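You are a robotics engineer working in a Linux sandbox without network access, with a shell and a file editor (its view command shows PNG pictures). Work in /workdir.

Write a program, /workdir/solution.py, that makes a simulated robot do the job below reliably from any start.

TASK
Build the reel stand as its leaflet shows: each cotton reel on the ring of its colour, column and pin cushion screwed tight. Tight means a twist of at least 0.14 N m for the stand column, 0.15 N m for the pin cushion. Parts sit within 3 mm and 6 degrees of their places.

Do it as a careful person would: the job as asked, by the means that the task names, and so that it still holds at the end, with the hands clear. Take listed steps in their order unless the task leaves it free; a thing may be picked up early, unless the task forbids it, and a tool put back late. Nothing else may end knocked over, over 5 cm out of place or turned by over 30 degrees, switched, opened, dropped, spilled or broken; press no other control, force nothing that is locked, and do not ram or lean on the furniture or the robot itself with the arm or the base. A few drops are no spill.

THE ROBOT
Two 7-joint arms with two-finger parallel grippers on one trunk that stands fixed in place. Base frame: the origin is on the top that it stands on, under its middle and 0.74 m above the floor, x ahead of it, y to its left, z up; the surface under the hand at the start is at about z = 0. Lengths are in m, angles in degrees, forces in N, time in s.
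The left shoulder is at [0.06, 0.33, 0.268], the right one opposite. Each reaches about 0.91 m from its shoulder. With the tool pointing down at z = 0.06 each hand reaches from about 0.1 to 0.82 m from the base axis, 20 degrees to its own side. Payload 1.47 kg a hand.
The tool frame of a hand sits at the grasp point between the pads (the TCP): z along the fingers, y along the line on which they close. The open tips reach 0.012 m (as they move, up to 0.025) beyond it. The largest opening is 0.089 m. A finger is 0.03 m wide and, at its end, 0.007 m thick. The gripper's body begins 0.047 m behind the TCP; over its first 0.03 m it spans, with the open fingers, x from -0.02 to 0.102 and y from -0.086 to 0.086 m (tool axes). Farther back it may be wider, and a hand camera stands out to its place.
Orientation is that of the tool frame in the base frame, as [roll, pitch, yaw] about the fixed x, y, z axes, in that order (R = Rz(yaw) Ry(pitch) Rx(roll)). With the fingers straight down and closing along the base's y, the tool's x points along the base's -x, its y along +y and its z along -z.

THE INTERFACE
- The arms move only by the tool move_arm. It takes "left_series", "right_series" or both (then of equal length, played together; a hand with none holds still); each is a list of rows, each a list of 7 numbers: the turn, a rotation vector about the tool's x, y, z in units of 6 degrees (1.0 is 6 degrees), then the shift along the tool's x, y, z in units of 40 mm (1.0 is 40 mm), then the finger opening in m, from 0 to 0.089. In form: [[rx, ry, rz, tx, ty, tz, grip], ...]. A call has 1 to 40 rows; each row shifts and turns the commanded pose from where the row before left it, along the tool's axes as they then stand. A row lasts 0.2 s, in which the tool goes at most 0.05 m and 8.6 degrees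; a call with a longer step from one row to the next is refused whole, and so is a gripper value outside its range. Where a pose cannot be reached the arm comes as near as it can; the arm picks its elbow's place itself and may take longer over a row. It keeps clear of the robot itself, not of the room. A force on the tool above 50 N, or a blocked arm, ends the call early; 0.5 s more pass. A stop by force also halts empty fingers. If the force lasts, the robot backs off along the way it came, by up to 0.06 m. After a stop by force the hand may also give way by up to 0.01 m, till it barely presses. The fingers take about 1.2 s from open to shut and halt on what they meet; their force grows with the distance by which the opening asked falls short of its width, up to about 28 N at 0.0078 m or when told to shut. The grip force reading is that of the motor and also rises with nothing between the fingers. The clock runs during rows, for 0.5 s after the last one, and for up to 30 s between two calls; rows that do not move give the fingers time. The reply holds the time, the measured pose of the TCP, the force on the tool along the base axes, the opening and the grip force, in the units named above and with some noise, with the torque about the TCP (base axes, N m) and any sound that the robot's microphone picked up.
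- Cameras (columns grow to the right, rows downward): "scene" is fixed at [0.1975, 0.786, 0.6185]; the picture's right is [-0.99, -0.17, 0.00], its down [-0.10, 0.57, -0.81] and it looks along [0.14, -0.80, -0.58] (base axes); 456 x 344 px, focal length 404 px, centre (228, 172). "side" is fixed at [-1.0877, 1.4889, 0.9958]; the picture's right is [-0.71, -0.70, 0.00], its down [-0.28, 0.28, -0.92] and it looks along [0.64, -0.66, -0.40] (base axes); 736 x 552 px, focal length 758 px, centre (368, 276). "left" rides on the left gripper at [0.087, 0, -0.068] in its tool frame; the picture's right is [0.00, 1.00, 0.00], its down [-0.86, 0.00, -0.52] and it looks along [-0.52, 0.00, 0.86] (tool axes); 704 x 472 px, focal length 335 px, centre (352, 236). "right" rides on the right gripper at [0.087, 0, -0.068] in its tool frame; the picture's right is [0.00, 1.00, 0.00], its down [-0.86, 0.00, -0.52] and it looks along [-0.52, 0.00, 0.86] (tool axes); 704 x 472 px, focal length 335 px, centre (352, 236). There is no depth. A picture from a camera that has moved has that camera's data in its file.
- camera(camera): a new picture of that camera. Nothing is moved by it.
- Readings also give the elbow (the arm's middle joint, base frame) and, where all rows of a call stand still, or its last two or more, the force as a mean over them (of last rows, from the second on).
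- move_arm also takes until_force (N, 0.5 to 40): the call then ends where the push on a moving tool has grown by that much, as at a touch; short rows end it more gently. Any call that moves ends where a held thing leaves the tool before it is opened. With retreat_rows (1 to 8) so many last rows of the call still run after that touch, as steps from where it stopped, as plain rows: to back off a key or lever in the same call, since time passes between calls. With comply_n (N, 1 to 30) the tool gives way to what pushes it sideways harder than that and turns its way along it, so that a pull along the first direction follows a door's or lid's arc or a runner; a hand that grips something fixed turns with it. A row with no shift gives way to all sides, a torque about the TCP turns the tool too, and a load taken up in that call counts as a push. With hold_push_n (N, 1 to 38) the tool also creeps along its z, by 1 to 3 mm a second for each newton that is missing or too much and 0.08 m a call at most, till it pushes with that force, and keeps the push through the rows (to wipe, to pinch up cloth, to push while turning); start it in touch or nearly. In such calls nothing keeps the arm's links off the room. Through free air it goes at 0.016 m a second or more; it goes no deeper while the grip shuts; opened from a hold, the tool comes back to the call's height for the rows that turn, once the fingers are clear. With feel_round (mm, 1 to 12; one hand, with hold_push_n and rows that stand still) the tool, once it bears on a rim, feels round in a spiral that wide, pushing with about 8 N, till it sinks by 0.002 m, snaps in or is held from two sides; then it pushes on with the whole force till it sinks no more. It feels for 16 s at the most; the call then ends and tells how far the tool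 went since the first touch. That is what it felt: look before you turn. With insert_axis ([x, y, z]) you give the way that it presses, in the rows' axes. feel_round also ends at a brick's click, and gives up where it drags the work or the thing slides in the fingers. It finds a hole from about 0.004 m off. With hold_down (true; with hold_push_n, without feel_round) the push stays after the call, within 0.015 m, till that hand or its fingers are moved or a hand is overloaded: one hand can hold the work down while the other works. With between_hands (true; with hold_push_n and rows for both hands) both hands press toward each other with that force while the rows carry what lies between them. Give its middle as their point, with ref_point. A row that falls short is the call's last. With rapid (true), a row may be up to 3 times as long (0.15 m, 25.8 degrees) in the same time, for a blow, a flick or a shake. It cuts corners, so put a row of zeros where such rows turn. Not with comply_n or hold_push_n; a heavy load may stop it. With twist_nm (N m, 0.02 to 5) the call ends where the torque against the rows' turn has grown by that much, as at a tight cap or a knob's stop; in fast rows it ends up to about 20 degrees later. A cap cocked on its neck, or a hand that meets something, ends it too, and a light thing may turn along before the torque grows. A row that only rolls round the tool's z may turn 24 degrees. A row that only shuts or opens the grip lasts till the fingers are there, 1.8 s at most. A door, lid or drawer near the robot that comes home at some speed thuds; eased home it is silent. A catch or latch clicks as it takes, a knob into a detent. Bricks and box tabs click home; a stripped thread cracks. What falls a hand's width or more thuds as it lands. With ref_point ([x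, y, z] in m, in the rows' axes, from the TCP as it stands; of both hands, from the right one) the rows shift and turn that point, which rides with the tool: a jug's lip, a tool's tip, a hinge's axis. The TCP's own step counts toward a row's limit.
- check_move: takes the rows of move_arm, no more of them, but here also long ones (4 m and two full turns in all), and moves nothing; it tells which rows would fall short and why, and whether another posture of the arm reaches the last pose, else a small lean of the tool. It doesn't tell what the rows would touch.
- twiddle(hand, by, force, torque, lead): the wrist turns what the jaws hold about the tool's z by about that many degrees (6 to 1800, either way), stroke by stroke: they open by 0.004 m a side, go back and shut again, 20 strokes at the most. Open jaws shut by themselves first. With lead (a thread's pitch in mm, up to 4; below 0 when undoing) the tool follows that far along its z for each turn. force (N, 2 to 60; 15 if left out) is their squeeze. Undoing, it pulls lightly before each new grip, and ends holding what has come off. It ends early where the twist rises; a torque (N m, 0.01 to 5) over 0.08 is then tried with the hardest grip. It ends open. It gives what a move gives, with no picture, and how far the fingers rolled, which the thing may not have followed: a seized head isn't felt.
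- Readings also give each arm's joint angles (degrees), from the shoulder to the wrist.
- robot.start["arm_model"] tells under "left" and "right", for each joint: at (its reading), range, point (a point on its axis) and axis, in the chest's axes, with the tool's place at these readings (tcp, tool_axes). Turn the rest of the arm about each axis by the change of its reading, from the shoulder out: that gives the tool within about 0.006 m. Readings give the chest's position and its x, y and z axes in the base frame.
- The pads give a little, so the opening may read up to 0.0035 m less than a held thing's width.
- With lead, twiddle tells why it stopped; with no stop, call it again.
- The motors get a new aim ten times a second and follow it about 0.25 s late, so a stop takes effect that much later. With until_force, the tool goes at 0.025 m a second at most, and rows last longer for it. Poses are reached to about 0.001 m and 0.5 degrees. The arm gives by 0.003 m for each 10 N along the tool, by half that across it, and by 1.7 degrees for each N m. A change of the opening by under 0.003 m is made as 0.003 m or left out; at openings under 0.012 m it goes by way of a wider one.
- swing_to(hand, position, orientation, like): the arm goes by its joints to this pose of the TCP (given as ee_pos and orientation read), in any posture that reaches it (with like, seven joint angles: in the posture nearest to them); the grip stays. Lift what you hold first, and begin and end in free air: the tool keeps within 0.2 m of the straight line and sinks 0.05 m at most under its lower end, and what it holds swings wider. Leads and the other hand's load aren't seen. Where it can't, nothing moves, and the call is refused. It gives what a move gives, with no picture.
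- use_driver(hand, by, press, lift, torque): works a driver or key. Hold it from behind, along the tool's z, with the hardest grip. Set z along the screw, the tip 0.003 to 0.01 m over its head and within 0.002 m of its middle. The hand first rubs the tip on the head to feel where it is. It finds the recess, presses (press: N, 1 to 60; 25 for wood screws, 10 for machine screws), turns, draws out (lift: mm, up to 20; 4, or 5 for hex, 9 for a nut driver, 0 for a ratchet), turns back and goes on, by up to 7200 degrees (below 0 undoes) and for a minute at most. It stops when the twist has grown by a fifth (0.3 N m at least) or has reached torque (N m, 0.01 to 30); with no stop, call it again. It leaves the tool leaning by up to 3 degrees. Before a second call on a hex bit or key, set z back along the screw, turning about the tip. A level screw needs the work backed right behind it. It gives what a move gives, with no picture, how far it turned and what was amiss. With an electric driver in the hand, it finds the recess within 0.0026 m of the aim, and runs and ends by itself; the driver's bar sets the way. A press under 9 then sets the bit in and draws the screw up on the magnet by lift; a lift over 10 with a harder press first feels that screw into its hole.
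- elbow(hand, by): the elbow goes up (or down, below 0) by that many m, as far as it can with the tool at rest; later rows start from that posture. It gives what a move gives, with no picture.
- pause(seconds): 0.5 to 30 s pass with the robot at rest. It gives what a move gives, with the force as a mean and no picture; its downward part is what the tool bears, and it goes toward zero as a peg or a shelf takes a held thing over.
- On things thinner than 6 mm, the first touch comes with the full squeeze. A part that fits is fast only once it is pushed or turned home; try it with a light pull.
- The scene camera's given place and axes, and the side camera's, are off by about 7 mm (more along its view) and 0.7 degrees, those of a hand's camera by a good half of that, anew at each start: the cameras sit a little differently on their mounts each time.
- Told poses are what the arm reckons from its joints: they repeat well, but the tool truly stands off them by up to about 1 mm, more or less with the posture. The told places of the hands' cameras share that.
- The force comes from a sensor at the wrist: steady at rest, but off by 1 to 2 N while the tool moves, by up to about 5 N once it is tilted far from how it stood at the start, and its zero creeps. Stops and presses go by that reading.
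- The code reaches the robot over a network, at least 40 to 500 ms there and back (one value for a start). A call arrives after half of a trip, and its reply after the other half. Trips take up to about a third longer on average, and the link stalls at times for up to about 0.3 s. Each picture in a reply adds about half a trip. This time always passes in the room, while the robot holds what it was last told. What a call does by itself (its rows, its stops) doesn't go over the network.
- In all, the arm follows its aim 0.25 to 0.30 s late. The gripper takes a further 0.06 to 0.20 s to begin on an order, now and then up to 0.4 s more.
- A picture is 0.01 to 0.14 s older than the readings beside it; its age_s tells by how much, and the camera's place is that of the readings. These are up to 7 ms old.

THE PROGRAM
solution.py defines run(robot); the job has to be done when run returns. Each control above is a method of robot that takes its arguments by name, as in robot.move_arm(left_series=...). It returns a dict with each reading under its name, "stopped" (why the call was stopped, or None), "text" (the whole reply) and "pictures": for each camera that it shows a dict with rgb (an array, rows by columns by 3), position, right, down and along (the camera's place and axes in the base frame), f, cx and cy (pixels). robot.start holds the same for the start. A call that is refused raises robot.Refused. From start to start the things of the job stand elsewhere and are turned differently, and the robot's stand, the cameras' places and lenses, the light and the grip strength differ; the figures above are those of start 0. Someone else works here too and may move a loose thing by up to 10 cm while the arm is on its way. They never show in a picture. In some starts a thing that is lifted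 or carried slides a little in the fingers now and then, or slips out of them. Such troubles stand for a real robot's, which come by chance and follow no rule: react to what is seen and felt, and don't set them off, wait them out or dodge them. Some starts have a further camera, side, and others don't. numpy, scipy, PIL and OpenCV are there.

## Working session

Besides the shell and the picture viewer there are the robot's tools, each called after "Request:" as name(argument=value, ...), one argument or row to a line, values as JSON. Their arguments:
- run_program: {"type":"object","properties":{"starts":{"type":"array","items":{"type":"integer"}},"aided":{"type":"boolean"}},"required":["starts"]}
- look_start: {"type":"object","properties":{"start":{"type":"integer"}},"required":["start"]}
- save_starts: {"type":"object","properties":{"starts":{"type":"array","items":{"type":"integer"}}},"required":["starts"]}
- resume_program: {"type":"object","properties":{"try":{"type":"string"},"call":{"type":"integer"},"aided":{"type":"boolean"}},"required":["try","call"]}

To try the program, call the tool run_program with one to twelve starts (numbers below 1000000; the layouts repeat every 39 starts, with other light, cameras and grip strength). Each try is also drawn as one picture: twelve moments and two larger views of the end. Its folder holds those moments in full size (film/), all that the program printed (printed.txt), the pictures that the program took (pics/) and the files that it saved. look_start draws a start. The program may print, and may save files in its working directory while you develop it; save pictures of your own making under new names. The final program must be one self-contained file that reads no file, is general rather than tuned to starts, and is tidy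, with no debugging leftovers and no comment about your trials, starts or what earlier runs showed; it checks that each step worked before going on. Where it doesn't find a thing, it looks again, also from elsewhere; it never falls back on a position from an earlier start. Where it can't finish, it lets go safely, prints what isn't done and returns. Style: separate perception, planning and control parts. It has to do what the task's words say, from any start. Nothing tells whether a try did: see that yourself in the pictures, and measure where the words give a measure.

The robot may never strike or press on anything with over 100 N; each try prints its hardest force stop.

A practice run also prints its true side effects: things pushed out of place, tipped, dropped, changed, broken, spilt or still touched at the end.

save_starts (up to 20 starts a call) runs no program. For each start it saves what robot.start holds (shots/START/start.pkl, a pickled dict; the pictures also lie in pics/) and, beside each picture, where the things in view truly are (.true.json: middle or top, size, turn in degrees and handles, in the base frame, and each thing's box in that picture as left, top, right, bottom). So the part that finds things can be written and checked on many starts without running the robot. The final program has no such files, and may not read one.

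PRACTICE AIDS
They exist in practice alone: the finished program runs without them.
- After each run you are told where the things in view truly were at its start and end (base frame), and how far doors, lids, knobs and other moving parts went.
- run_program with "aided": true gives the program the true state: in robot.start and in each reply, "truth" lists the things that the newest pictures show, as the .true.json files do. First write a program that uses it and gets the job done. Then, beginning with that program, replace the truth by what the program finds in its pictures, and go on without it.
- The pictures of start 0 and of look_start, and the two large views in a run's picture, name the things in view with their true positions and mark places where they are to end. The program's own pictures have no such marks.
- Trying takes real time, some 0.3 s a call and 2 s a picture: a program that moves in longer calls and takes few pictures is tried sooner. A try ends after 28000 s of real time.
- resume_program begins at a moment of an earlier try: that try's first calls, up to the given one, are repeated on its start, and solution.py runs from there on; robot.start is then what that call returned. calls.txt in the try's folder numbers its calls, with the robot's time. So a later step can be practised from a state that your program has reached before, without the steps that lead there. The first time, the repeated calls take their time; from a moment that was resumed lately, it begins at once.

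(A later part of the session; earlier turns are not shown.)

```bash
cd /workdir && cat src/e2_grasp.py src/f_arm.py
```

```text
# =============================================================================
# Planning: where to look from, how to hold a part and where to put it
# =============================================================================

POINTING_DOWN = np.diag([-1.0, 1.0, -1.0])
CAMERA_SLANT = angle_between(CAMERA_MOUNT[:3, 2], UP)
HOVER = 0.06
# The heights on each kind's axis that the pads take when it is turned over, and its width there.
WAISTS = {"column": ((0.066, 0.054, 0.078), 0.029), "pin": ((0.055, 0.062), 0.008), "reel": ((0.028, 0.020), 0.0296),
          "thimble": ((0.011,), 0.0185), "dish": ((0.010, 0.015), 0.080), "cushion": ((0.039,), 0.050)}
# The same for a grasp from its upper end, with how far behind the fingertips that place may lie, best first.
SHOULDERS = {"column": (0.083, 0.029, (0.019, 0.012)), "pin": (0.064, 0.008, (0.012, 0.008)),
             "reel": (0.038, 0.0296, (0.013, 0.008)), "thimble": (0.014, 0.018, (0.008, 0.005)),
             "dish": (0.012, 0.080, (0.007, 0.004)), "cushion": (0.039, 0.050, (0.013, 0.009))}


def viewpoint(target, distance, azimuth, elevation, raised=0.0):
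    """The tool pose from which the hand's camera sees the target, that many degrees above its picture's middle."""
    toward_eye = heading(azimuth) * np.cos(np.radians(elevation)) + UP * np.sin(np.radians(elevation))
    rotation = turn(UP, azimuth - 180) @ turn(EY, elevation - 90 + CAMERA_SLANT + raised) @ POINTING_DOWN
    return pose(target + distance * toward_eye - rotation @ CAMERA_MOUNT[:3, 3], rotation)


@dataclass(eq=False)
class Grasp:
    """How a part lies in the tool frame, its width there, and what counts against holding it so."""
    hold: np.ndarray
    width: float
    cost: float = 0.0
    slack: float = 0.014

    @property
    def opening(self):
        return min(self.width + self.slack, WIDE_OPEN)

    @property
    def lean(self):
        return angle_between(self.hold[:3, 2], -UP)

    def tools(self, place, rolls):
        """Tool poses round the axis of the part at a place; at roll 0 and 180 the fingers close along a level line."""
        frame = pose(place[:3, 3], axes_along(place[:3, 2], UP))
        return np.array([frame @ pose(rotation=turn(UP, roll)) @ inverse(self.hold) for roll in rolls])

    def aligned(self, tool, place):
        """The tool pose, turned least from the given one, with which the part is at the place."""
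        rotation = Rotation.align_vectors([place[:3, 2]], [tool[:3, :3] @ self.hold[:3, 2]])[0].as_matrix() @ tool[:3, :3]
        return pose(place[:3, 3] - rotation @ self.hold[:3, 3], rotation)


def grasp_at(width, height, depth, lean=0.0, forward=0.0, cost=0.0):
    """A grasp with the part's upper end toward the palm, or leaning from there toward the camera."""
    rotation = turn(EY, -lean) @ POINTING_DOWN
    pinch = np.array([forward, 0, fingertip_reach(width) - depth])
    return Grasp(pose(pinch - height * rotation[:, 2], rotation), width, cost)


def with_narrow_openings(grasps):
    return sorted(grasps + [replace(grasp, slack=0.007, cost=grasp.cost + 1) for grasp in grasps],
                  key=lambda grasp: grasp.cost)


def top_grasps(part):
    height, width, depths = SHOULDERS[part.kind]
    return with_narrow_openings([grasp_at(width, height, depth, cost=0.5 * rank) for rank, depth in enumerate(depths)])


def leaning_grasps(part, tilt):
    """Grasps with which the part can be brought to the given tilt."""
    heights, width = WAISTS[part.kind]
    halfway = (part.tilt + tilt) / 2
    forwards = MM * np.array([0, -3, 3, -6, 6, -9, 9] if part.kind == "thimble" else [0, -9, 9])
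    grasps = [grasp_at(width, height, depth, side * (halfway + off), forward,
                       abs(off) / 40 + 0.3 * rank + (0.014 - depth) / 0.008 + abs(forward) / 0.012)
              for rank, height in enumerate(heights) for side in (1, -1) for off in (0, -8, 8, -15, 15, -30, 30, 45)
              for depth in (0.014, 0.009, 0.005, 0.002) for forward in forwards
              if max(abs(halfway + off - part.tilt), abs(halfway + off - tilt)) < 68]
    return with_narrow_openings([grasp for grasp in grasps if (
        part.shape.distance(carry(inverse(grasp.hold), PALM[:, :3])) - PALM[:, 3]).min() > 3 * MM])


def next_tilt(part):
    """The tilt at which a part is set down next; one move turns it by little more than a right angle."""
    return 0 if part.tilt < 108 else 70 if part.kind == "cushion" else 90


def look_height(part):
    """How far over its seat a held part leaves the camera a view of its mate."""
    return FITTINGS[part.kind].entry + (0.09 if part.kind == "dish" else 0.025)


@dataclass(eq=False)
class Reach:
    """A tool pose at a part, the pose from which it is approached, and the posture there."""
    tool: np.ndarray
    above: np.ndarray
    joints: np.ndarray
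    cost: float


@dataclass(eq=False)
class Plan:
    """Which arm takes a part and how; tilt is that at which it is set down, or None if it goes onto the stand."""
    arm: object
    grasp: Grasp
    reach: Reach
    cost: float
    tilt: float = None


class Planner:
    """Chooses grasps and tool poses that are free and within an arm's reach."""

    def __init__(self, space):
        self.space, self.scene = space, space.scene
        self.latest, self.failed, self.carried = [], [], set()

    def note_outcome(self, worked):
        """After a setback, the latest approach and those like it count as worse."""
        self.failed += [] if worked else self.latest
        self.latest = []

    def viewpoints(self, arm, target, distance, elevations, unlike=(), ignore=()):
        """Free tool poses that show the target, with their postures; the nearest first, unlike given azimuths."""
        around, awkward = target + 0.01 * spokes(1, 1), []
        others = [thing for thing in self.scene.things(but=ignore) if thing.distance(around).min() > 0]
        azimuths = [azimuth for azimuth in range(0, 360, 30)
                    if all(abs((azimuth - other + 180) % 360 - 180) > 55 for other in unlike)]
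        for farther, lower in ((0, 0), (0.05, 0), (0.11, 0), (0.08, 15), (0.18, 10)):
            options = []
            for azimuth, rank in grid(azimuths, range(len(elevations))):
                tool = viewpoint(target, distance + farther, azimuth, elevations[rank] - lower, 4)
                if self.space.hand_gap(tool, arm.opening)[0] > 0.018:
                    eye = carry(tool, CAMERA_MOUNT[:3, 3])
                    hidden = np.any([thing.hides(eye, around) for thing in others], 0).mean()
                    options.append((4 * hidden + 0.7 * rank + separation(arm.pose, tool)[1] / 120, azimuth, tool))
            for cost, azimuth, tool in sorted(options, key=lambda option: option[0]):
                found = cost < 4 and self.space.postures(arm, [tool])
                if found and found[1] < 1:
                    yield tool, found[0][0], azimuth
                elif found and found[1] < 4:
                    awkward.append((tool, found[0][0], azimuth))
        yield from awkward

    def over_floor(self, tools, grasp):
        tips = placed(tools, finger_spheres(grasp.width))
        return (tips[..., 2] - tips[..., 3] - self.scene.floor(tips[..., :3])).min(1)

    def free_tools(self, part, grasp, tools, away, ignore=()):
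        """Those tool poses that leave the hand room at the part and on its way out: (cost, tool, tool above)."""
        ignore = [part, *ignore]
        tools = tools[(tools[:, 2, 2] < -0.35) & (self.over_floor(tools, grasp) > 0.8 * MM)]
        gaps = np.full(len(tools), 1.0)
        for share, opening in ((0, grasp.opening), (0, grasp.width), (0.15, grasp.opening), (0.35, grasp.opening),
                               (0.65, grasp.opening), (1, grasp.opening), (1, WIDE_OPEN)):
            if not len(tools):
                return []
            raised = [shifted(tool, share * away) for tool in tools]
            gaps = np.minimum(gaps, self.space.hand_gap(raised, opening, ignore, floor=False) - 4 * MM * (share == 1))
            tools, gaps = tools[gaps > 0.5 * MM], gaps[gaps > 0.5 * MM]
        if not len(tools):
            return []
        sight = spheres(np.linspace(CAMERA_MOUNT[:3, 3], carry(grasp.hold, part.shape.middle), 12)[:-3], 14 * MM)
        blocked = np.any([self.space.room_gap(placed(np.array([shifted(tool, rise * UP) for tool in tools]), sight),
                                              ignore, floor=False) < 0 for rise in (0.02, HOVER)], 0)
        return [(grasp.cost + (max(0, 0.01 - gap) / 0.005) ** 2 + 2 * hidden, tool, shifted(tool, away))
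                for gap, hidden, tool in zip(gaps, blocked, tools)]

    def reach(self, arm, options, most=6):
        """The best of the options that the arm can reach; those like an earlier failure count as worse."""
        def price(option):
            cost, tool, _ = option
            offsets = [separation(tool, failed) for other, failed in self.failed if other is arm]
            return cost + separation(arm.pose, tool)[1] / 500 \
                + sum(1.0 + 1.5 * (angle < 25) for distance, angle in offsets if distance < 0.04)

        reaches = []
        for cost, (_, tool, above) in sorted(zip(map(price, options), options), key=lambda each: each[0]):
            if reaches and (len(reaches) == most or min(each.cost for each in reaches) < cost + 0.3):
                break
            found = self.space.postures(arm, [above, tool])
            if found:
                reaches.append(Reach(tool, above, found[0][0], cost + found[1]))
        return min(reaches, key=lambda each: each.cost, default=None)

    def picks(self, part, grasp):
        rolls = range(0, 360, 15) if part.tilt < 25 or part.tilt > 155 else (0, 180, -15, 15, 165, 195, -30, 30, 150, 210)
        options = self.free_tools(part, grasp, grasp.tools(part.pose, rolls), HOVER * UP)
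        return [(cost + 4 * abs(tool[2, 1]), tool, above) for cost, tool, above in options]

    def to_seat(self, arm, part, grasp):
        seat, stand = self.scene.seat(part), self.scene.stand()
        top = max(other.at(other.shape.height)[2] for other in stand)
        away = max(look_height(part), top + 0.02 - seat[2, 3]) * seat[:3, 2]
        mates = [other for other in stand if np.linalg.norm((other.pose - seat)[:2, 3]) < 0.02]
        tight = replace(grasp, slack=0.007)
        return self.reach(arm, self.free_tools(part, tight, grasp.tools(seat, range(0, 360, 15)), away, mates))

    def settings(self, part, grasp, place):
        """The ways to set a part down at a place. The thimble is so low that the fingers may touch the board first."""
        tools = grasp.tools(place, range(0, 360, 20) if place[2, 2] > 0.9 else (0, 180))
        lift = np.clip(MM - self.over_floor(tools, grasp).max(), 0, 8 * MM if part.kind == "thimble" else 0)
        tools[:, 2, 3] += lift
        return [(cost + lift / 0.004, tool, above)
                for cost, tool, above in self.free_tools(part, replace(grasp, slack=0.014), tools, HOVER * UP)]

    def to_floor(self, arm, part, grasp, places):
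        return next(filter(None, (self.reach(arm, self.settings(part, grasp, place), most=3) for place in places)), None)

    def free_spots(self, part):
        """Level spots on the board; first those near the part that are roomy and well away from the robot."""
        half = BOARD_SIZE[:2] / 2 - 0.05
        spots = carry(self.scene.board.pose, grid(np.arange(-half[0], half[0], 0.015),
                                                  np.arange(-half[1], half[1], 0.015), [BOARD_SIZE[2]]))
        room = np.min([thing.distance(spots + height * UP) - 0.2 * height
                       for thing in self.scene.things(but=[part]) for height in (0.012, 0.1)], 0)
        from_robot = self.space.stand_gap(spheres(spots + 0.09 * UP, 0)[:, None])
        cost = np.maximum(0, 0.08 - room) / 0.015 + np.maximum(0, 0.21 - from_robot) / 0.025 \
            + np.linalg.norm((spots - part.middle)[:, :2], axis=1) / 0.25
        chosen = []
        for index in np.argsort(cost):
            if room[index] > part.shape.radius + 0.008 and all(np.linalg.norm(spots[index] - spot) > 0.06 for spot in chosen):
                chosen.append(spots[index])
        return chosen[:4]

    def places(self, part, tilt):
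        """Poses in which to set the part down; if it lies, first those from which it is easy to stand up."""
        if not tilt:
            return [pose(spot) for spot in self.free_spots(part)]
        (height, *_), width = WAISTS[part.kind]

        def trouble(place):
            tools = np.concatenate([grasp_at(width, height, -0.01, lean).tools(place, (0, 180)) for lean in (-45, 45)])
            tools = tools[tools[:, 2, 2] < -0.4]
            gaps = self.space.hand_gap(tools, width + 0.014, [part], floor=False)
            found = [self.space.postures(arm, [tools[gaps.argmax()]]) for arm in self.space.arms.values()]
            return (max(0, 0.02 - gaps.max()) / 0.01) ** 2 + min(each[1] if each else 9 for each in found)

        return sorted((rest_pose(part.shape, self.scene, spot, azimuth, tilt) for spot in self.free_spots(part)[:3]
                       for azimuth in range(0, 360, 45)), key=trouble)[:10]

    def _best_plan(self, part, grasps, tilt, patience=30):
        best, places = None, None if tilt is None else self.places(part, tilt)

        @cache
        def picks(grasp):
            options = self.picks(part, grasp)
            return options if options and (tilt is None or any(self.settings(part, grasp, place) for place in places)) else []

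        for arm in sorted(self.space.arms.values(), key=lambda arm: np.linalg.norm(arm.pose[:3, 3] - part.middle)):
            handicap, found, missed = 0.4 * arm.parked, 0, 0
            for grasp in grasps:
                if found == 4 or missed == patience or (best and best.cost < 2 * grasp.cost + handicap + 0.6):
                    break
                options = picks(grasp)
                pick = self.reach(arm, options)
                place = pick and (self.to_seat(arm, part, grasp) if tilt is None else self.to_floor(arm, part, grasp, places))
                found, missed = found + bool(place), missed + bool(options and not pick)
                if place and (not best or pick.cost + place.cost + handicap < best.cost):
                    best = Plan(arm, grasp, pick, pick.cost + place.cost + handicap, tilt)
        return best or (self._best_plan(part, grasps, tilt, 200) if patience < min(200, len(grasps)) else None)

    def _turning_plan(self, part, tilt):
        """Of a lying part that is alike at both ends, the end that suits better becomes the upper one."""
        ways = [part.pose]
        if part.kind in ("pin", "reel") and abs(part.tilt - 90) < 18:
            ways.append(centred(part.shape, part.middle, -part.axis))
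        plans = []
        for part.pose in ways:
            plans.append(self._best_plan(part, leaning_grasps(part, tilt or 0), tilt))
        plan, part.pose = min(zip(plans, ways), key=lambda each: each[0].cost if each[0] else np.inf)
        return plan

    def plan(self, part):
        """Onto the stand if the part can well be taken as it must be held there, else to a better place on the board."""
        plan = self._best_plan(part, top_grasps(part), None) if part.tilt < 25 else None
        if not plan and part.kind == "pin":
            plan = self._turning_plan(part, None)
        if plan and plan.reach.cost < 5:
            return plan
        move = self.plan_move(part)
        return move if not plan or (move and move.reach.cost + 1.5 < plan.reach.cost) else plan

    def plan_move(self, part):
        """Turn the part toward upright; where that is too cramped, first take it to an open place as it lies."""
        turning = None if part.kind == "pin" else self._turning_plan(part, next_tilt(part))
        if part.tilt < 25 or (turning and (turning.cost < 6.5 or part in self.carried)):
            return turning
        tilt = 70 if part.kind == "cushion" else 90
        carrying = self._best_plan(part, leaning_grasps(part, tilt), tilt)
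        if not carrying or (turning and turning.cost < carrying.cost + 3.5):
            return turning
        self.carried.add(part)
        return carrying

    def foot_shift(self):
        """A short, free shift after which the foot lies flat and firm; None if it does so already."""
        scene, foot = self.scene, self.scene.foot
        shifts = grid(*[np.arange(-0.046, 0.047, 0.002)] * 2, [0])
        shifts = shifts[np.linalg.norm(shifts, axis=1) < 0.0465]
        inside = scene.inside_board(foot.at(0) + shifts)
        firmness = np.where(inside < -foot.shape.radius - 4 * MM, 0.055, np.minimum(inside, 0.055))
        length = np.linalg.norm(shifts, axis=1)
        if firmness[length.argmin()] > 0.042:
            return None
        free = np.ones(len(shifts), bool)
        for thing in scene.things(but=scene.stand()):
            room = [np.linalg.norm((foot.at(0) + share * shifts)[:, None, :2] - thing.hull()[:, :2], axis=-1).min(1)
                    - foot.shape.radius for share in (0, 0.5, 1)]
            free &= np.min(room, 0) > np.minimum(8 * MM, room[0] - MM)
        best = np.argmax(np.where(free, firmness - 0.1 * length, -1))
        return shifts[best] if firmness[best] > firmness[length.argmin()] + 8 * MM else None

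    def plan_tightening(self, part):
        """How to come down round a part that is on its thread already."""
        plans = [Plan(arm, grasp, reach, reach.cost) for arm in self.space.arms.values() for grasp in top_grasps(part)[:2]
                 for reach in [self.to_seat(arm, part, grasp)] if reach]
        return min(plans, key=lambda plan: plan.cost, default=None)

    def plan_drag(self, shift):
        """The foot is drawn by its stud, with a finger behind it."""
        foot, grasp, plans = self.scene.foot, grasp_at(0.008, FOOT_TOP + 9 * MM, 5 * MM), []
        tools = grasp.tools(foot.pose, range(0, 360, 10))
        ignore = self.scene.stand()
        options = [(cost + 2 * (1 - abs(tool[:3, 1] @ unit(shift))), tool, above)
                   for cost, tool, above in self.free_tools(foot, grasp, tools, HOVER * UP, ignore)
                   if self.space.hand_gap(shifted(tool, shift), grasp.opening, ignore, floor=False)[0] > 3 * MM]
        for arm in self.space.arms.values():
            reach = self.reach(arm, options)
            if reach:
                plans.append(Plan(arm, grasp, reach, reach.cost))
        return min(plans, key=lambda plan: plan.cost, default=None)
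# =============================================================================
# Control: one arm
# =============================================================================

class Setback(Exception):
    """A step did not work out; it may be tried again."""


class Refusal(Setback):
    """The robot did not take an order."""


class Arm:
    """Moves one arm, and keeps its readings, its commanded pose and what it holds."""

    def __init__(self, robot, name):
        self.robot, self.name = robot, name
        chest = pose(robot.start["chest position"], np.transpose(robot.start["chest axes"]))
        self.kinematics = Kinematics(robot.start["arm_model"][name], chest)
        self.camera = Camera()
        self.grip = WIDE_OPEN
        self.load, self.grasp = None, None
        self._read(robot.start)
        self.aim = self.pose
        self.waiting = self.joints

    def _read(self, reply):
        def value(key):
            return np.array(reply[f"{self.name}_{key}"], float)

        self.reply, self.stopped = reply, reply["stopped"]
        self.pose = pose(value("ee_pos"), Rotation.from_euler("xyz", value("orientation"), degrees=True).as_matrix())
        self.joints = np.radians(value("joint angles"))
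        self.opening = float(value("opening"))

    def _order(self, control, **arguments):
        try:
            self._read(control(**arguments))
        except self.robot.Refused as refusal:
            raise Refusal(f"the robot refused an order ({refusal})") from refusal

    @property
    def holding(self):
        """Whether the fingers are as far apart as the load is wide."""
        return bool(self.load) and abs(self.opening - self.grasp.width) < 4.5 * MM

    @property
    def parked(self):
        return np.abs(self.joints - self.waiting).max() < 0.1

    def load_spheres(self):
        return spheres(carry(self.grasp.hold, self.load.shape.rings(8)), 3 * MM)

    def _rows(self, target, step, swivel):
        distance, angle = separation(self.aim, target)
        count = int(np.ceil(max(distance / step, angle / swivel, 1e-6)))
        stations = [between(self.aim, target, k / count) for k in range(count + 1)]
        for before, after in zip(stations, stations[1:]):
            change = inverse(before) @ after
            rotvec = Rotation.from_matrix(change[:3, :3]).as_rotvec(degrees=True)
            yield [*(rotvec / 6), *(change[:3, 3] / 0.04), self.grip], after

    def move(self, target=None, step=0.02, swivel=6.0, rest=0, **options):
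        """Go straight to the target, if any, then rest for some rows. False if the move was stopped."""
        rows = [] if target is None else list(self._rows(target, step, swivel))
        rows += [([0.0] * 6 + [self.grip], rows[-1][1] if rows else self.aim)] * rest
        for first in range(0, len(rows), 40):
            batch = rows[first:first + 40]
            series = [[float(value) for value in row] for row, _ in batch]
            self._order(self.robot.move_arm, **{f"{self.name}_series": series}, **options)
            self.aim = self.pose if self.stopped or "hold_push_n" in options else batch[-1][1]
            if self.stopped:
                return False
        return True

    def glide(self, target, **options):
        """A straight move through free air that has to arrive; an offset left by an earlier push is made good."""
        for allowed in (1.3 * MM, 4 * MM):
            if not self.move(target, **options):
                raise Setback(f"a move ended early ({self.stopped})")
            distance, angle = separation(self.pose, target)
            if distance < allowed and angle < allowed / MM:
                return
            self.aim = self.pose
        raise Setback("a move fell short")

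        if opening != self.grip:
            self.grip = float(np.clip(opening, 0, WIDE_OPEN))
            self.move(rest=1)

    def swing(self, target, joints):
        orientation = Rotation.from_matrix(target[:3, :3]).as_euler("xyz", degrees=True)
        self._order(self.robot.swing_to, hand=self.name, position=target[:3, 3].tolist(),
                    orientation=orientation.tolist(), like=np.degrees(joints).tolist())
        self.aim = self.pose if self.stopped else target
        if self.stopped:
            raise Setback(f"a swing ended early ({self.stopped})")

    def twiddle(self, degrees, pitch, torque, squeeze):
        """Turn what is between the fingers, which end open: how far they rolled, and whether the twist stopped them."""
        self._order(self.robot.twiddle, hand=self.name, by=degrees, force=squeeze, torque=torque,
                    lead=float(np.copysign(pitch / MM, degrees)))
        self.aim, self.grip = self.pose, self.opening
        return abs(self.reply.get("fingers rolled", 0.0)), "torque asked" in (self.stopped or "")

    def pause(self, seconds=0.5):
        self._order(self.robot.pause, seconds=seconds)

    def picture(self):
        return self.robot.camera(camera=self.name)["pictures"][self.name]
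```

```bash
cd /workdir && cat src/g_look.py
```

```text
# =============================================================================
# Control: getting about and looking
# =============================================================================

PARKED = np.radians([-52, -4, 0, 112, 0, 72, 0])
SURVEY_LANES = {"right": (-0.04, -0.22, -0.40), "left": (0.04, 0.20, 0.36)}
# A sweep goes out along the lanes and back: the x of the point looked at, the azimuth and the elevation.
SWEEPS = (((0.33, 180, 70), (0.26, 0, 65)), ((0.42, 150, 62), (0.20, -35, 72)), ((0.28, 215, 75), (0.34, 40, 70)))
LOOSE_PARTS = [("dish", ""), ("column", ""), ("cushion", "")] + [("reel", colour) for colour in COLOURS] + [("thimble", "")]
# The least match with which a thing counts as seen.
SEEN = {"column": 0.42, "pin": 0.36, "reel": 0.40, "thimble": 0.27, "dish": 0.50, "cushion": 0.45}
FIXTURE_SEEN = 0.5
LEVEL = 2.0


class Lookout:
    """Takes the hands about, and keeps the scene up to date from their cameras."""

    def __init__(self, robot):
        self.scene = Scene()
        self.arms = {name: Arm(robot, name) for name in HANDS}
        self.space = Space(self.scene, self.arms)
        self.planner = Planner(self.space)
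        self.sweeps = 0
        self.close_ups = {}

    def travel(self, arm, tool, joints):
        """Swing to the tool pose by a free way, with the other arm out of it."""
        other = self.space.other(arm)
        if not other.parked:
            self.park(other)
        barred = []
        while len(barred) < 4:
            way = self.space.way(arm, joints, barred)
            if way is None:
                break
            try:
                for posture in way:
                    arm.swing(tool if posture is way[-1] else arm.kinematics.tools(posture)[0], posture)
                return
            except Refusal:
                barred.append((arm.joints, posture))
        raise Setback("there is no free way for the arm")

    def go(self, arm, tool):
        found = self.space.postures(arm, [tool])
        if not found:
            raise Setback("a place is out of reach")
        self.travel(arm, tool, found[0][0])

    def park(self, arm):
        if np.abs(arm.joints - PARKED).max() > 0.3:
            self.travel(arm, arm.kinematics.tools(PARKED)[0], PARKED)
        arm.waiting = arm.joints

    def look(self, arm):
        arm.pause()
        return View(arm.picture(), arm.camera, arm.pose, arm.opening, self.space.robot_hulls(arm))

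    def sweep(self):
        """Views of the whole table; each sweep takes them from other sides than the last."""
        (near, far), views = SWEEPS[self.sweeps % len(SWEEPS)], []
        for name, lanes in SURVEY_LANES.items():
            arm, own = self.arms[name], []
            self.park(self.space.other(arm))
            for (x, azimuth, elevation), y in [(near, y) for y in lanes] + [(far, y) for y in lanes[::-1]]:
                with suppress(Setback):
                    self.go(arm, viewpoint(np.array([x, y, 0]), 0.37, azimuth, elevation))
                    own.append(self.look(arm))
            if own and not self.sweeps:
                balance_colours(arm.camera, own)
            views += own
        self.sweeps += 1
        if not views:
            raise Setback("the table cannot be seen")
        return views

    def close_views(self, arm, target, count, ignore, distance=0.17, elevations=(56, 68, 80)):
        """Views of a place from several sides."""
        views, azimuths = [], []
        for _ in range(count):
            for tool, joints, azimuth in islice(self.planner.viewpoints(arm, target, distance, elevations, azimuths, ignore), 4):
                with suppress(Setback):
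                    self.travel(arm, tool, joints)
                    views.append(self.look(arm))
                    azimuths.append(azimuth)
                    break
        return views

    def survey(self):
        """Find everything, and set each camera's mount right by the foot's rings."""
        scene, views = self.scene, self.sweep()
        scene.parts.clear()
        self.read_fixtures(views)
        scene.parts += [Part("pin", place, colour) for place, colour in zip(scene.pin_places(), COLOURS)]
        scene.parts.append(Part("peg", pose(), fitted=True))
        scene.move_foot(scene.foot.pose)
        self.calibrate(views)
        self.read_fixtures(views)
        matches = {}
        for kind, colour in LOOSE_PARTS:
            part = Part(kind, pose(), colour)
            part.pose, matches[part] = find_part(views, scene, part)
            scene.parts.append(part)
        for part, match in matches.items():
            if match < SEEN[part.kind] + 0.1:
                with suppress(Setback):
                    self.locate(part)

    def calibrate(self, far=()):
        """Set each camera's mount right, and the foot's pose, by views of the foot's rings from all sides."""
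        scene = self.scene
        for arm in sorted(self.arms.values(), key=lambda arm: arm.parked):
            close = self.close_views(arm, scene.foot.at(FOOT_TOP), 4, scene.stand(), 0.19, (60, 75))
            views, mount = [view for view in far if view.camera is arm.camera] + close, arm.camera.mount
            foot = replace(scene.foot, pose=fit_outline(views, scene.foot, foot_edges, [6, 6, 6, 5, 5, 6],
                                                        (14, 10, 8, 5, 3, 2), camera=arm.camera).pose)
            if foot.tilt < LEVEL:
                foot.pose = scene.levelled(foot.pose)
                foot.pose = fit_outline(views, foot, foot_edges, [3, 3, 0, 0, 0, 2], (8, 5, 3, 2, 2), camera=arm.camera).pose
            if len(close) < 2 or min(fit_outline([view], foot, foot_edges, [0] * 6, (2,)).support for view in close) < 0.5:
                arm.camera.mount = mount
                raise Setback("the views of the foot do not agree")
            scene.move_foot(foot.pose)

    def read_fixtures(self, views):
        scene = self.scene
        foot, foot_match = find_foot(Evidence(views))
        evidence = Evidence(views, [foot])
        board, board_match = find_board(evidence)
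        block, block_match = find_block(evidence, board, area_round(scene.block.pose[:3, 3], 0.15) if scene.block else TABLE_AREA)
        leaflet, leaflet_match = find_leaflet(evidence, board)
        if min(foot_match, board_match) < FIXTURE_SEEN or (not scene.block and min(block_match, leaflet_match) < FIXTURE_SEEN):
            raise Setback("the foot, the board, the pin block or the leaflet was not found")
        stored = [pin for pin in scene.parts if scene.stored(pin)]
        self.move_block(best_fitting(views, [scene.block, block], block_edges), stored)
        scene.board = best_fitting(views, [scene.board, board], board_edges)
        scene.leaflet = best_fitting(views, [scene.leaflet, leaflet], leaflet_edges)
        scene.foot = scene.foot or foot
        if judge_foot(views, scene) < 0.4:
            scene.move_foot(self.settled(views, foot, foot_edges, scene.stand()[1:]).pose)

    def move_block(self, block, stored):
        for pin in stored:
            pin.pose = block.pose @ inverse(self.scene.block.pose) @ pin.pose
        self.scene.block = block

    def settled(self, views, foot, outline, hiding):
        """The fit of a foot that may have been moved, and may be tilted."""
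        fit = fit_outline(views, foot, outline, [4, 4, 2, 4, 4, 4], (9, 5, 3, 2, 2), hiding)
        if angle_between(fit.pose[:3, 2], UP) > LEVEL and self.scene.inside_board(fit.pose[:3, 3]) < 0.02:
            return fit
        return fit_outline(views, replace(foot, pose=self.scene.levelled(fit.pose)), outline, [2, 2, 0, 0, 0, 2], (5, 3, 2, 2), hiding)

    def read_foot(self, views, held=()):
        """Refit the stand; if it is not where it was, search the views for it. True if it has moved."""
        scene, before = self.scene, self.scene.foot.pose
        on_it = scene.stand()[1:]
        outline, hiding = stand_edges([part for part in on_it if part.kind == "column"]), on_it + list(held)
        fit = fit_outline(views, scene.foot, outline, [2, 2, 0, 0, 0, 2], (9, 5, 3, 2, 2), hiding)
        if fit.support < 0.45:
            scene.move_foot(find_foot(Evidence(views, held), area_round(scene.foot.middle, 0.2))[0].pose)
            fit = self.settled(views, scene.foot, outline, hiding)
        if fit.support < 0.45 or fit.count < 25:
            scene.move_foot(before)
            raise Setback("the foot is not to be seen")
        scene.move_foot(fit.pose)
        return separation(before, fit.pose)[0] > 6 * MM or separation(before, fit.pose)[1] > 6

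    def look_at_foot(self):
        scene = self.scene
        for arm in self.arms_near(scene.foot):
            views = self.close_views(arm, scene.foot.at(FOOT_TOP), 3, scene.stand(), 0.24, (60, 72))
            if len(views) > 1:
                self.read_foot(views)
                return views
        raise Setback("the foot cannot be looked at")

    def arms_near(self, part):
        """The arms, the one better placed for the part first."""
        def cost(arm):
            distance = np.linalg.norm((arm.kinematics.shoulder - part.middle)[:2])
            return max(0.24 - distance, distance - 0.5, 0) + 0.05 * arm.parked

        return sorted(self.arms.values(), key=cost)

    def inspect(self, part):
        """Look closely, from two sides, round where the part was. True if it is there."""
        scene, views = self.scene, []
        for arm in self.arms_near(part):
            views += self.close_views(arm, part.middle, 2 - len(views), [part])
        if not views:
            return False
        place, match = find_part(views, scene, part, area_round(part.middle, 0.15), [part.middle])
        on_mate, mate_match = find_on_mates(views, scene, part)
        if mate_match > match - 0.03:
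            place, match = on_mate, mate_match
        if match < SEEN[part.kind]:
            return False
        moved = np.linalg.norm(carry(place, part.shape.middle) - part.middle) > 0.04
        part.pose, self.close_ups = straightened(scene, replace(part, pose=place)), {part: views}
        if moved:
            return self.inspect(part)
        self.refresh(views, [other for other in scene.loose() if other is not part
                             and np.linalg.norm(other.middle - part.middle) < 0.13], 0.12)
        return True

    def refresh(self, views, parts, reach):
        """Find again, within reach of where they were, those of the parts that the views do not bear out."""
        for part in parts:
            if judge(views, part, self.scene.things(but=[part])) < SEEN[part.kind] + 0.05:
                place, match = find_part(views, self.scene, part, area_round(part.middle, reach), [part.middle])
                if match > SEEN[part.kind] + 0.08:
                    part.pose = place

    def locate(self, part):
        """Find a part that is not on the stand: where it was, else anywhere on the table."""
        if self.inspect(part):
            return
        views = self.sweep()
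        self.read_fixtures(views)
        self.refresh(views, [other for other in self.scene.loose() if other is not part], 0.3)
        for place, match in sorted([find_part(views, self.scene, part), find_on_mates(views, self.scene, part)],
                                   key=lambda found: -found[1]):
            if match > SEEN[part.kind] - 0.1:
                part.pose = place
                if self.inspect(part):
                    return
        raise Setback("it was not found")

    def confirm(self, arm, part):
        """A last look from above the part, just before the hand goes down to it."""
        scene, view = self.scene, self.look(arm)
        others = scene.things(but=[part])
        if scene.stored(part):
            fit = fit_outline([view], scene.block, block_edges, [2, 2, 0.3, 0, 0, 1], (6, 3, 2), scene.parts)
            self.move_block(replace(scene.block, pose=fit.pose), [pin for pin in scene.parts if scene.stored(pin)])
            trial, least = part, 0.2
        else:
            trial, _ = polished(self.close_ups.get(part, []) + [view], part, part.pose, others, (2, 2, 2, 3, 3, 0))
            least = SEEN[part.kind] - 0.05
        if polished([view], trial, trial.pose, others, (0.7, 0.7, 0.7, 1, 1, 0))[1] < least:
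            raise Setback("it is not where it was")
        part.pose = straightened(scene, trial)

    def read_load(self, arm):
        """See how the held part lies in the fingers."""
        part, view = arm.load, self.look(arm)
        if not arm.holding:
            raise Setback("it slipped out of the fingers")
        hold, match = find_in_hand(view, part, arm.grasp.hold)
        if match > SEEN[part.kind] - 0.15:
            arm.grasp = replace(arm.grasp, hold=hold)
        part.pose = arm.pose @ arm.grasp.hold
        return view

    def is_home(self, views, part):
        """Whether the views show the part in its seat."""
        place, match = find_on_mates(views, self.scene, part)
        offset = carry(inverse(self.scene.seat(part)), carry(place, part.shape.middle)) - part.shape.middle
        return match > SEEN[part.kind] - 0.08 and np.abs(offset).max() < 2.8 * MM \
            and angle_between(place[:3, 2], self.scene.foot.axis) < 6
```

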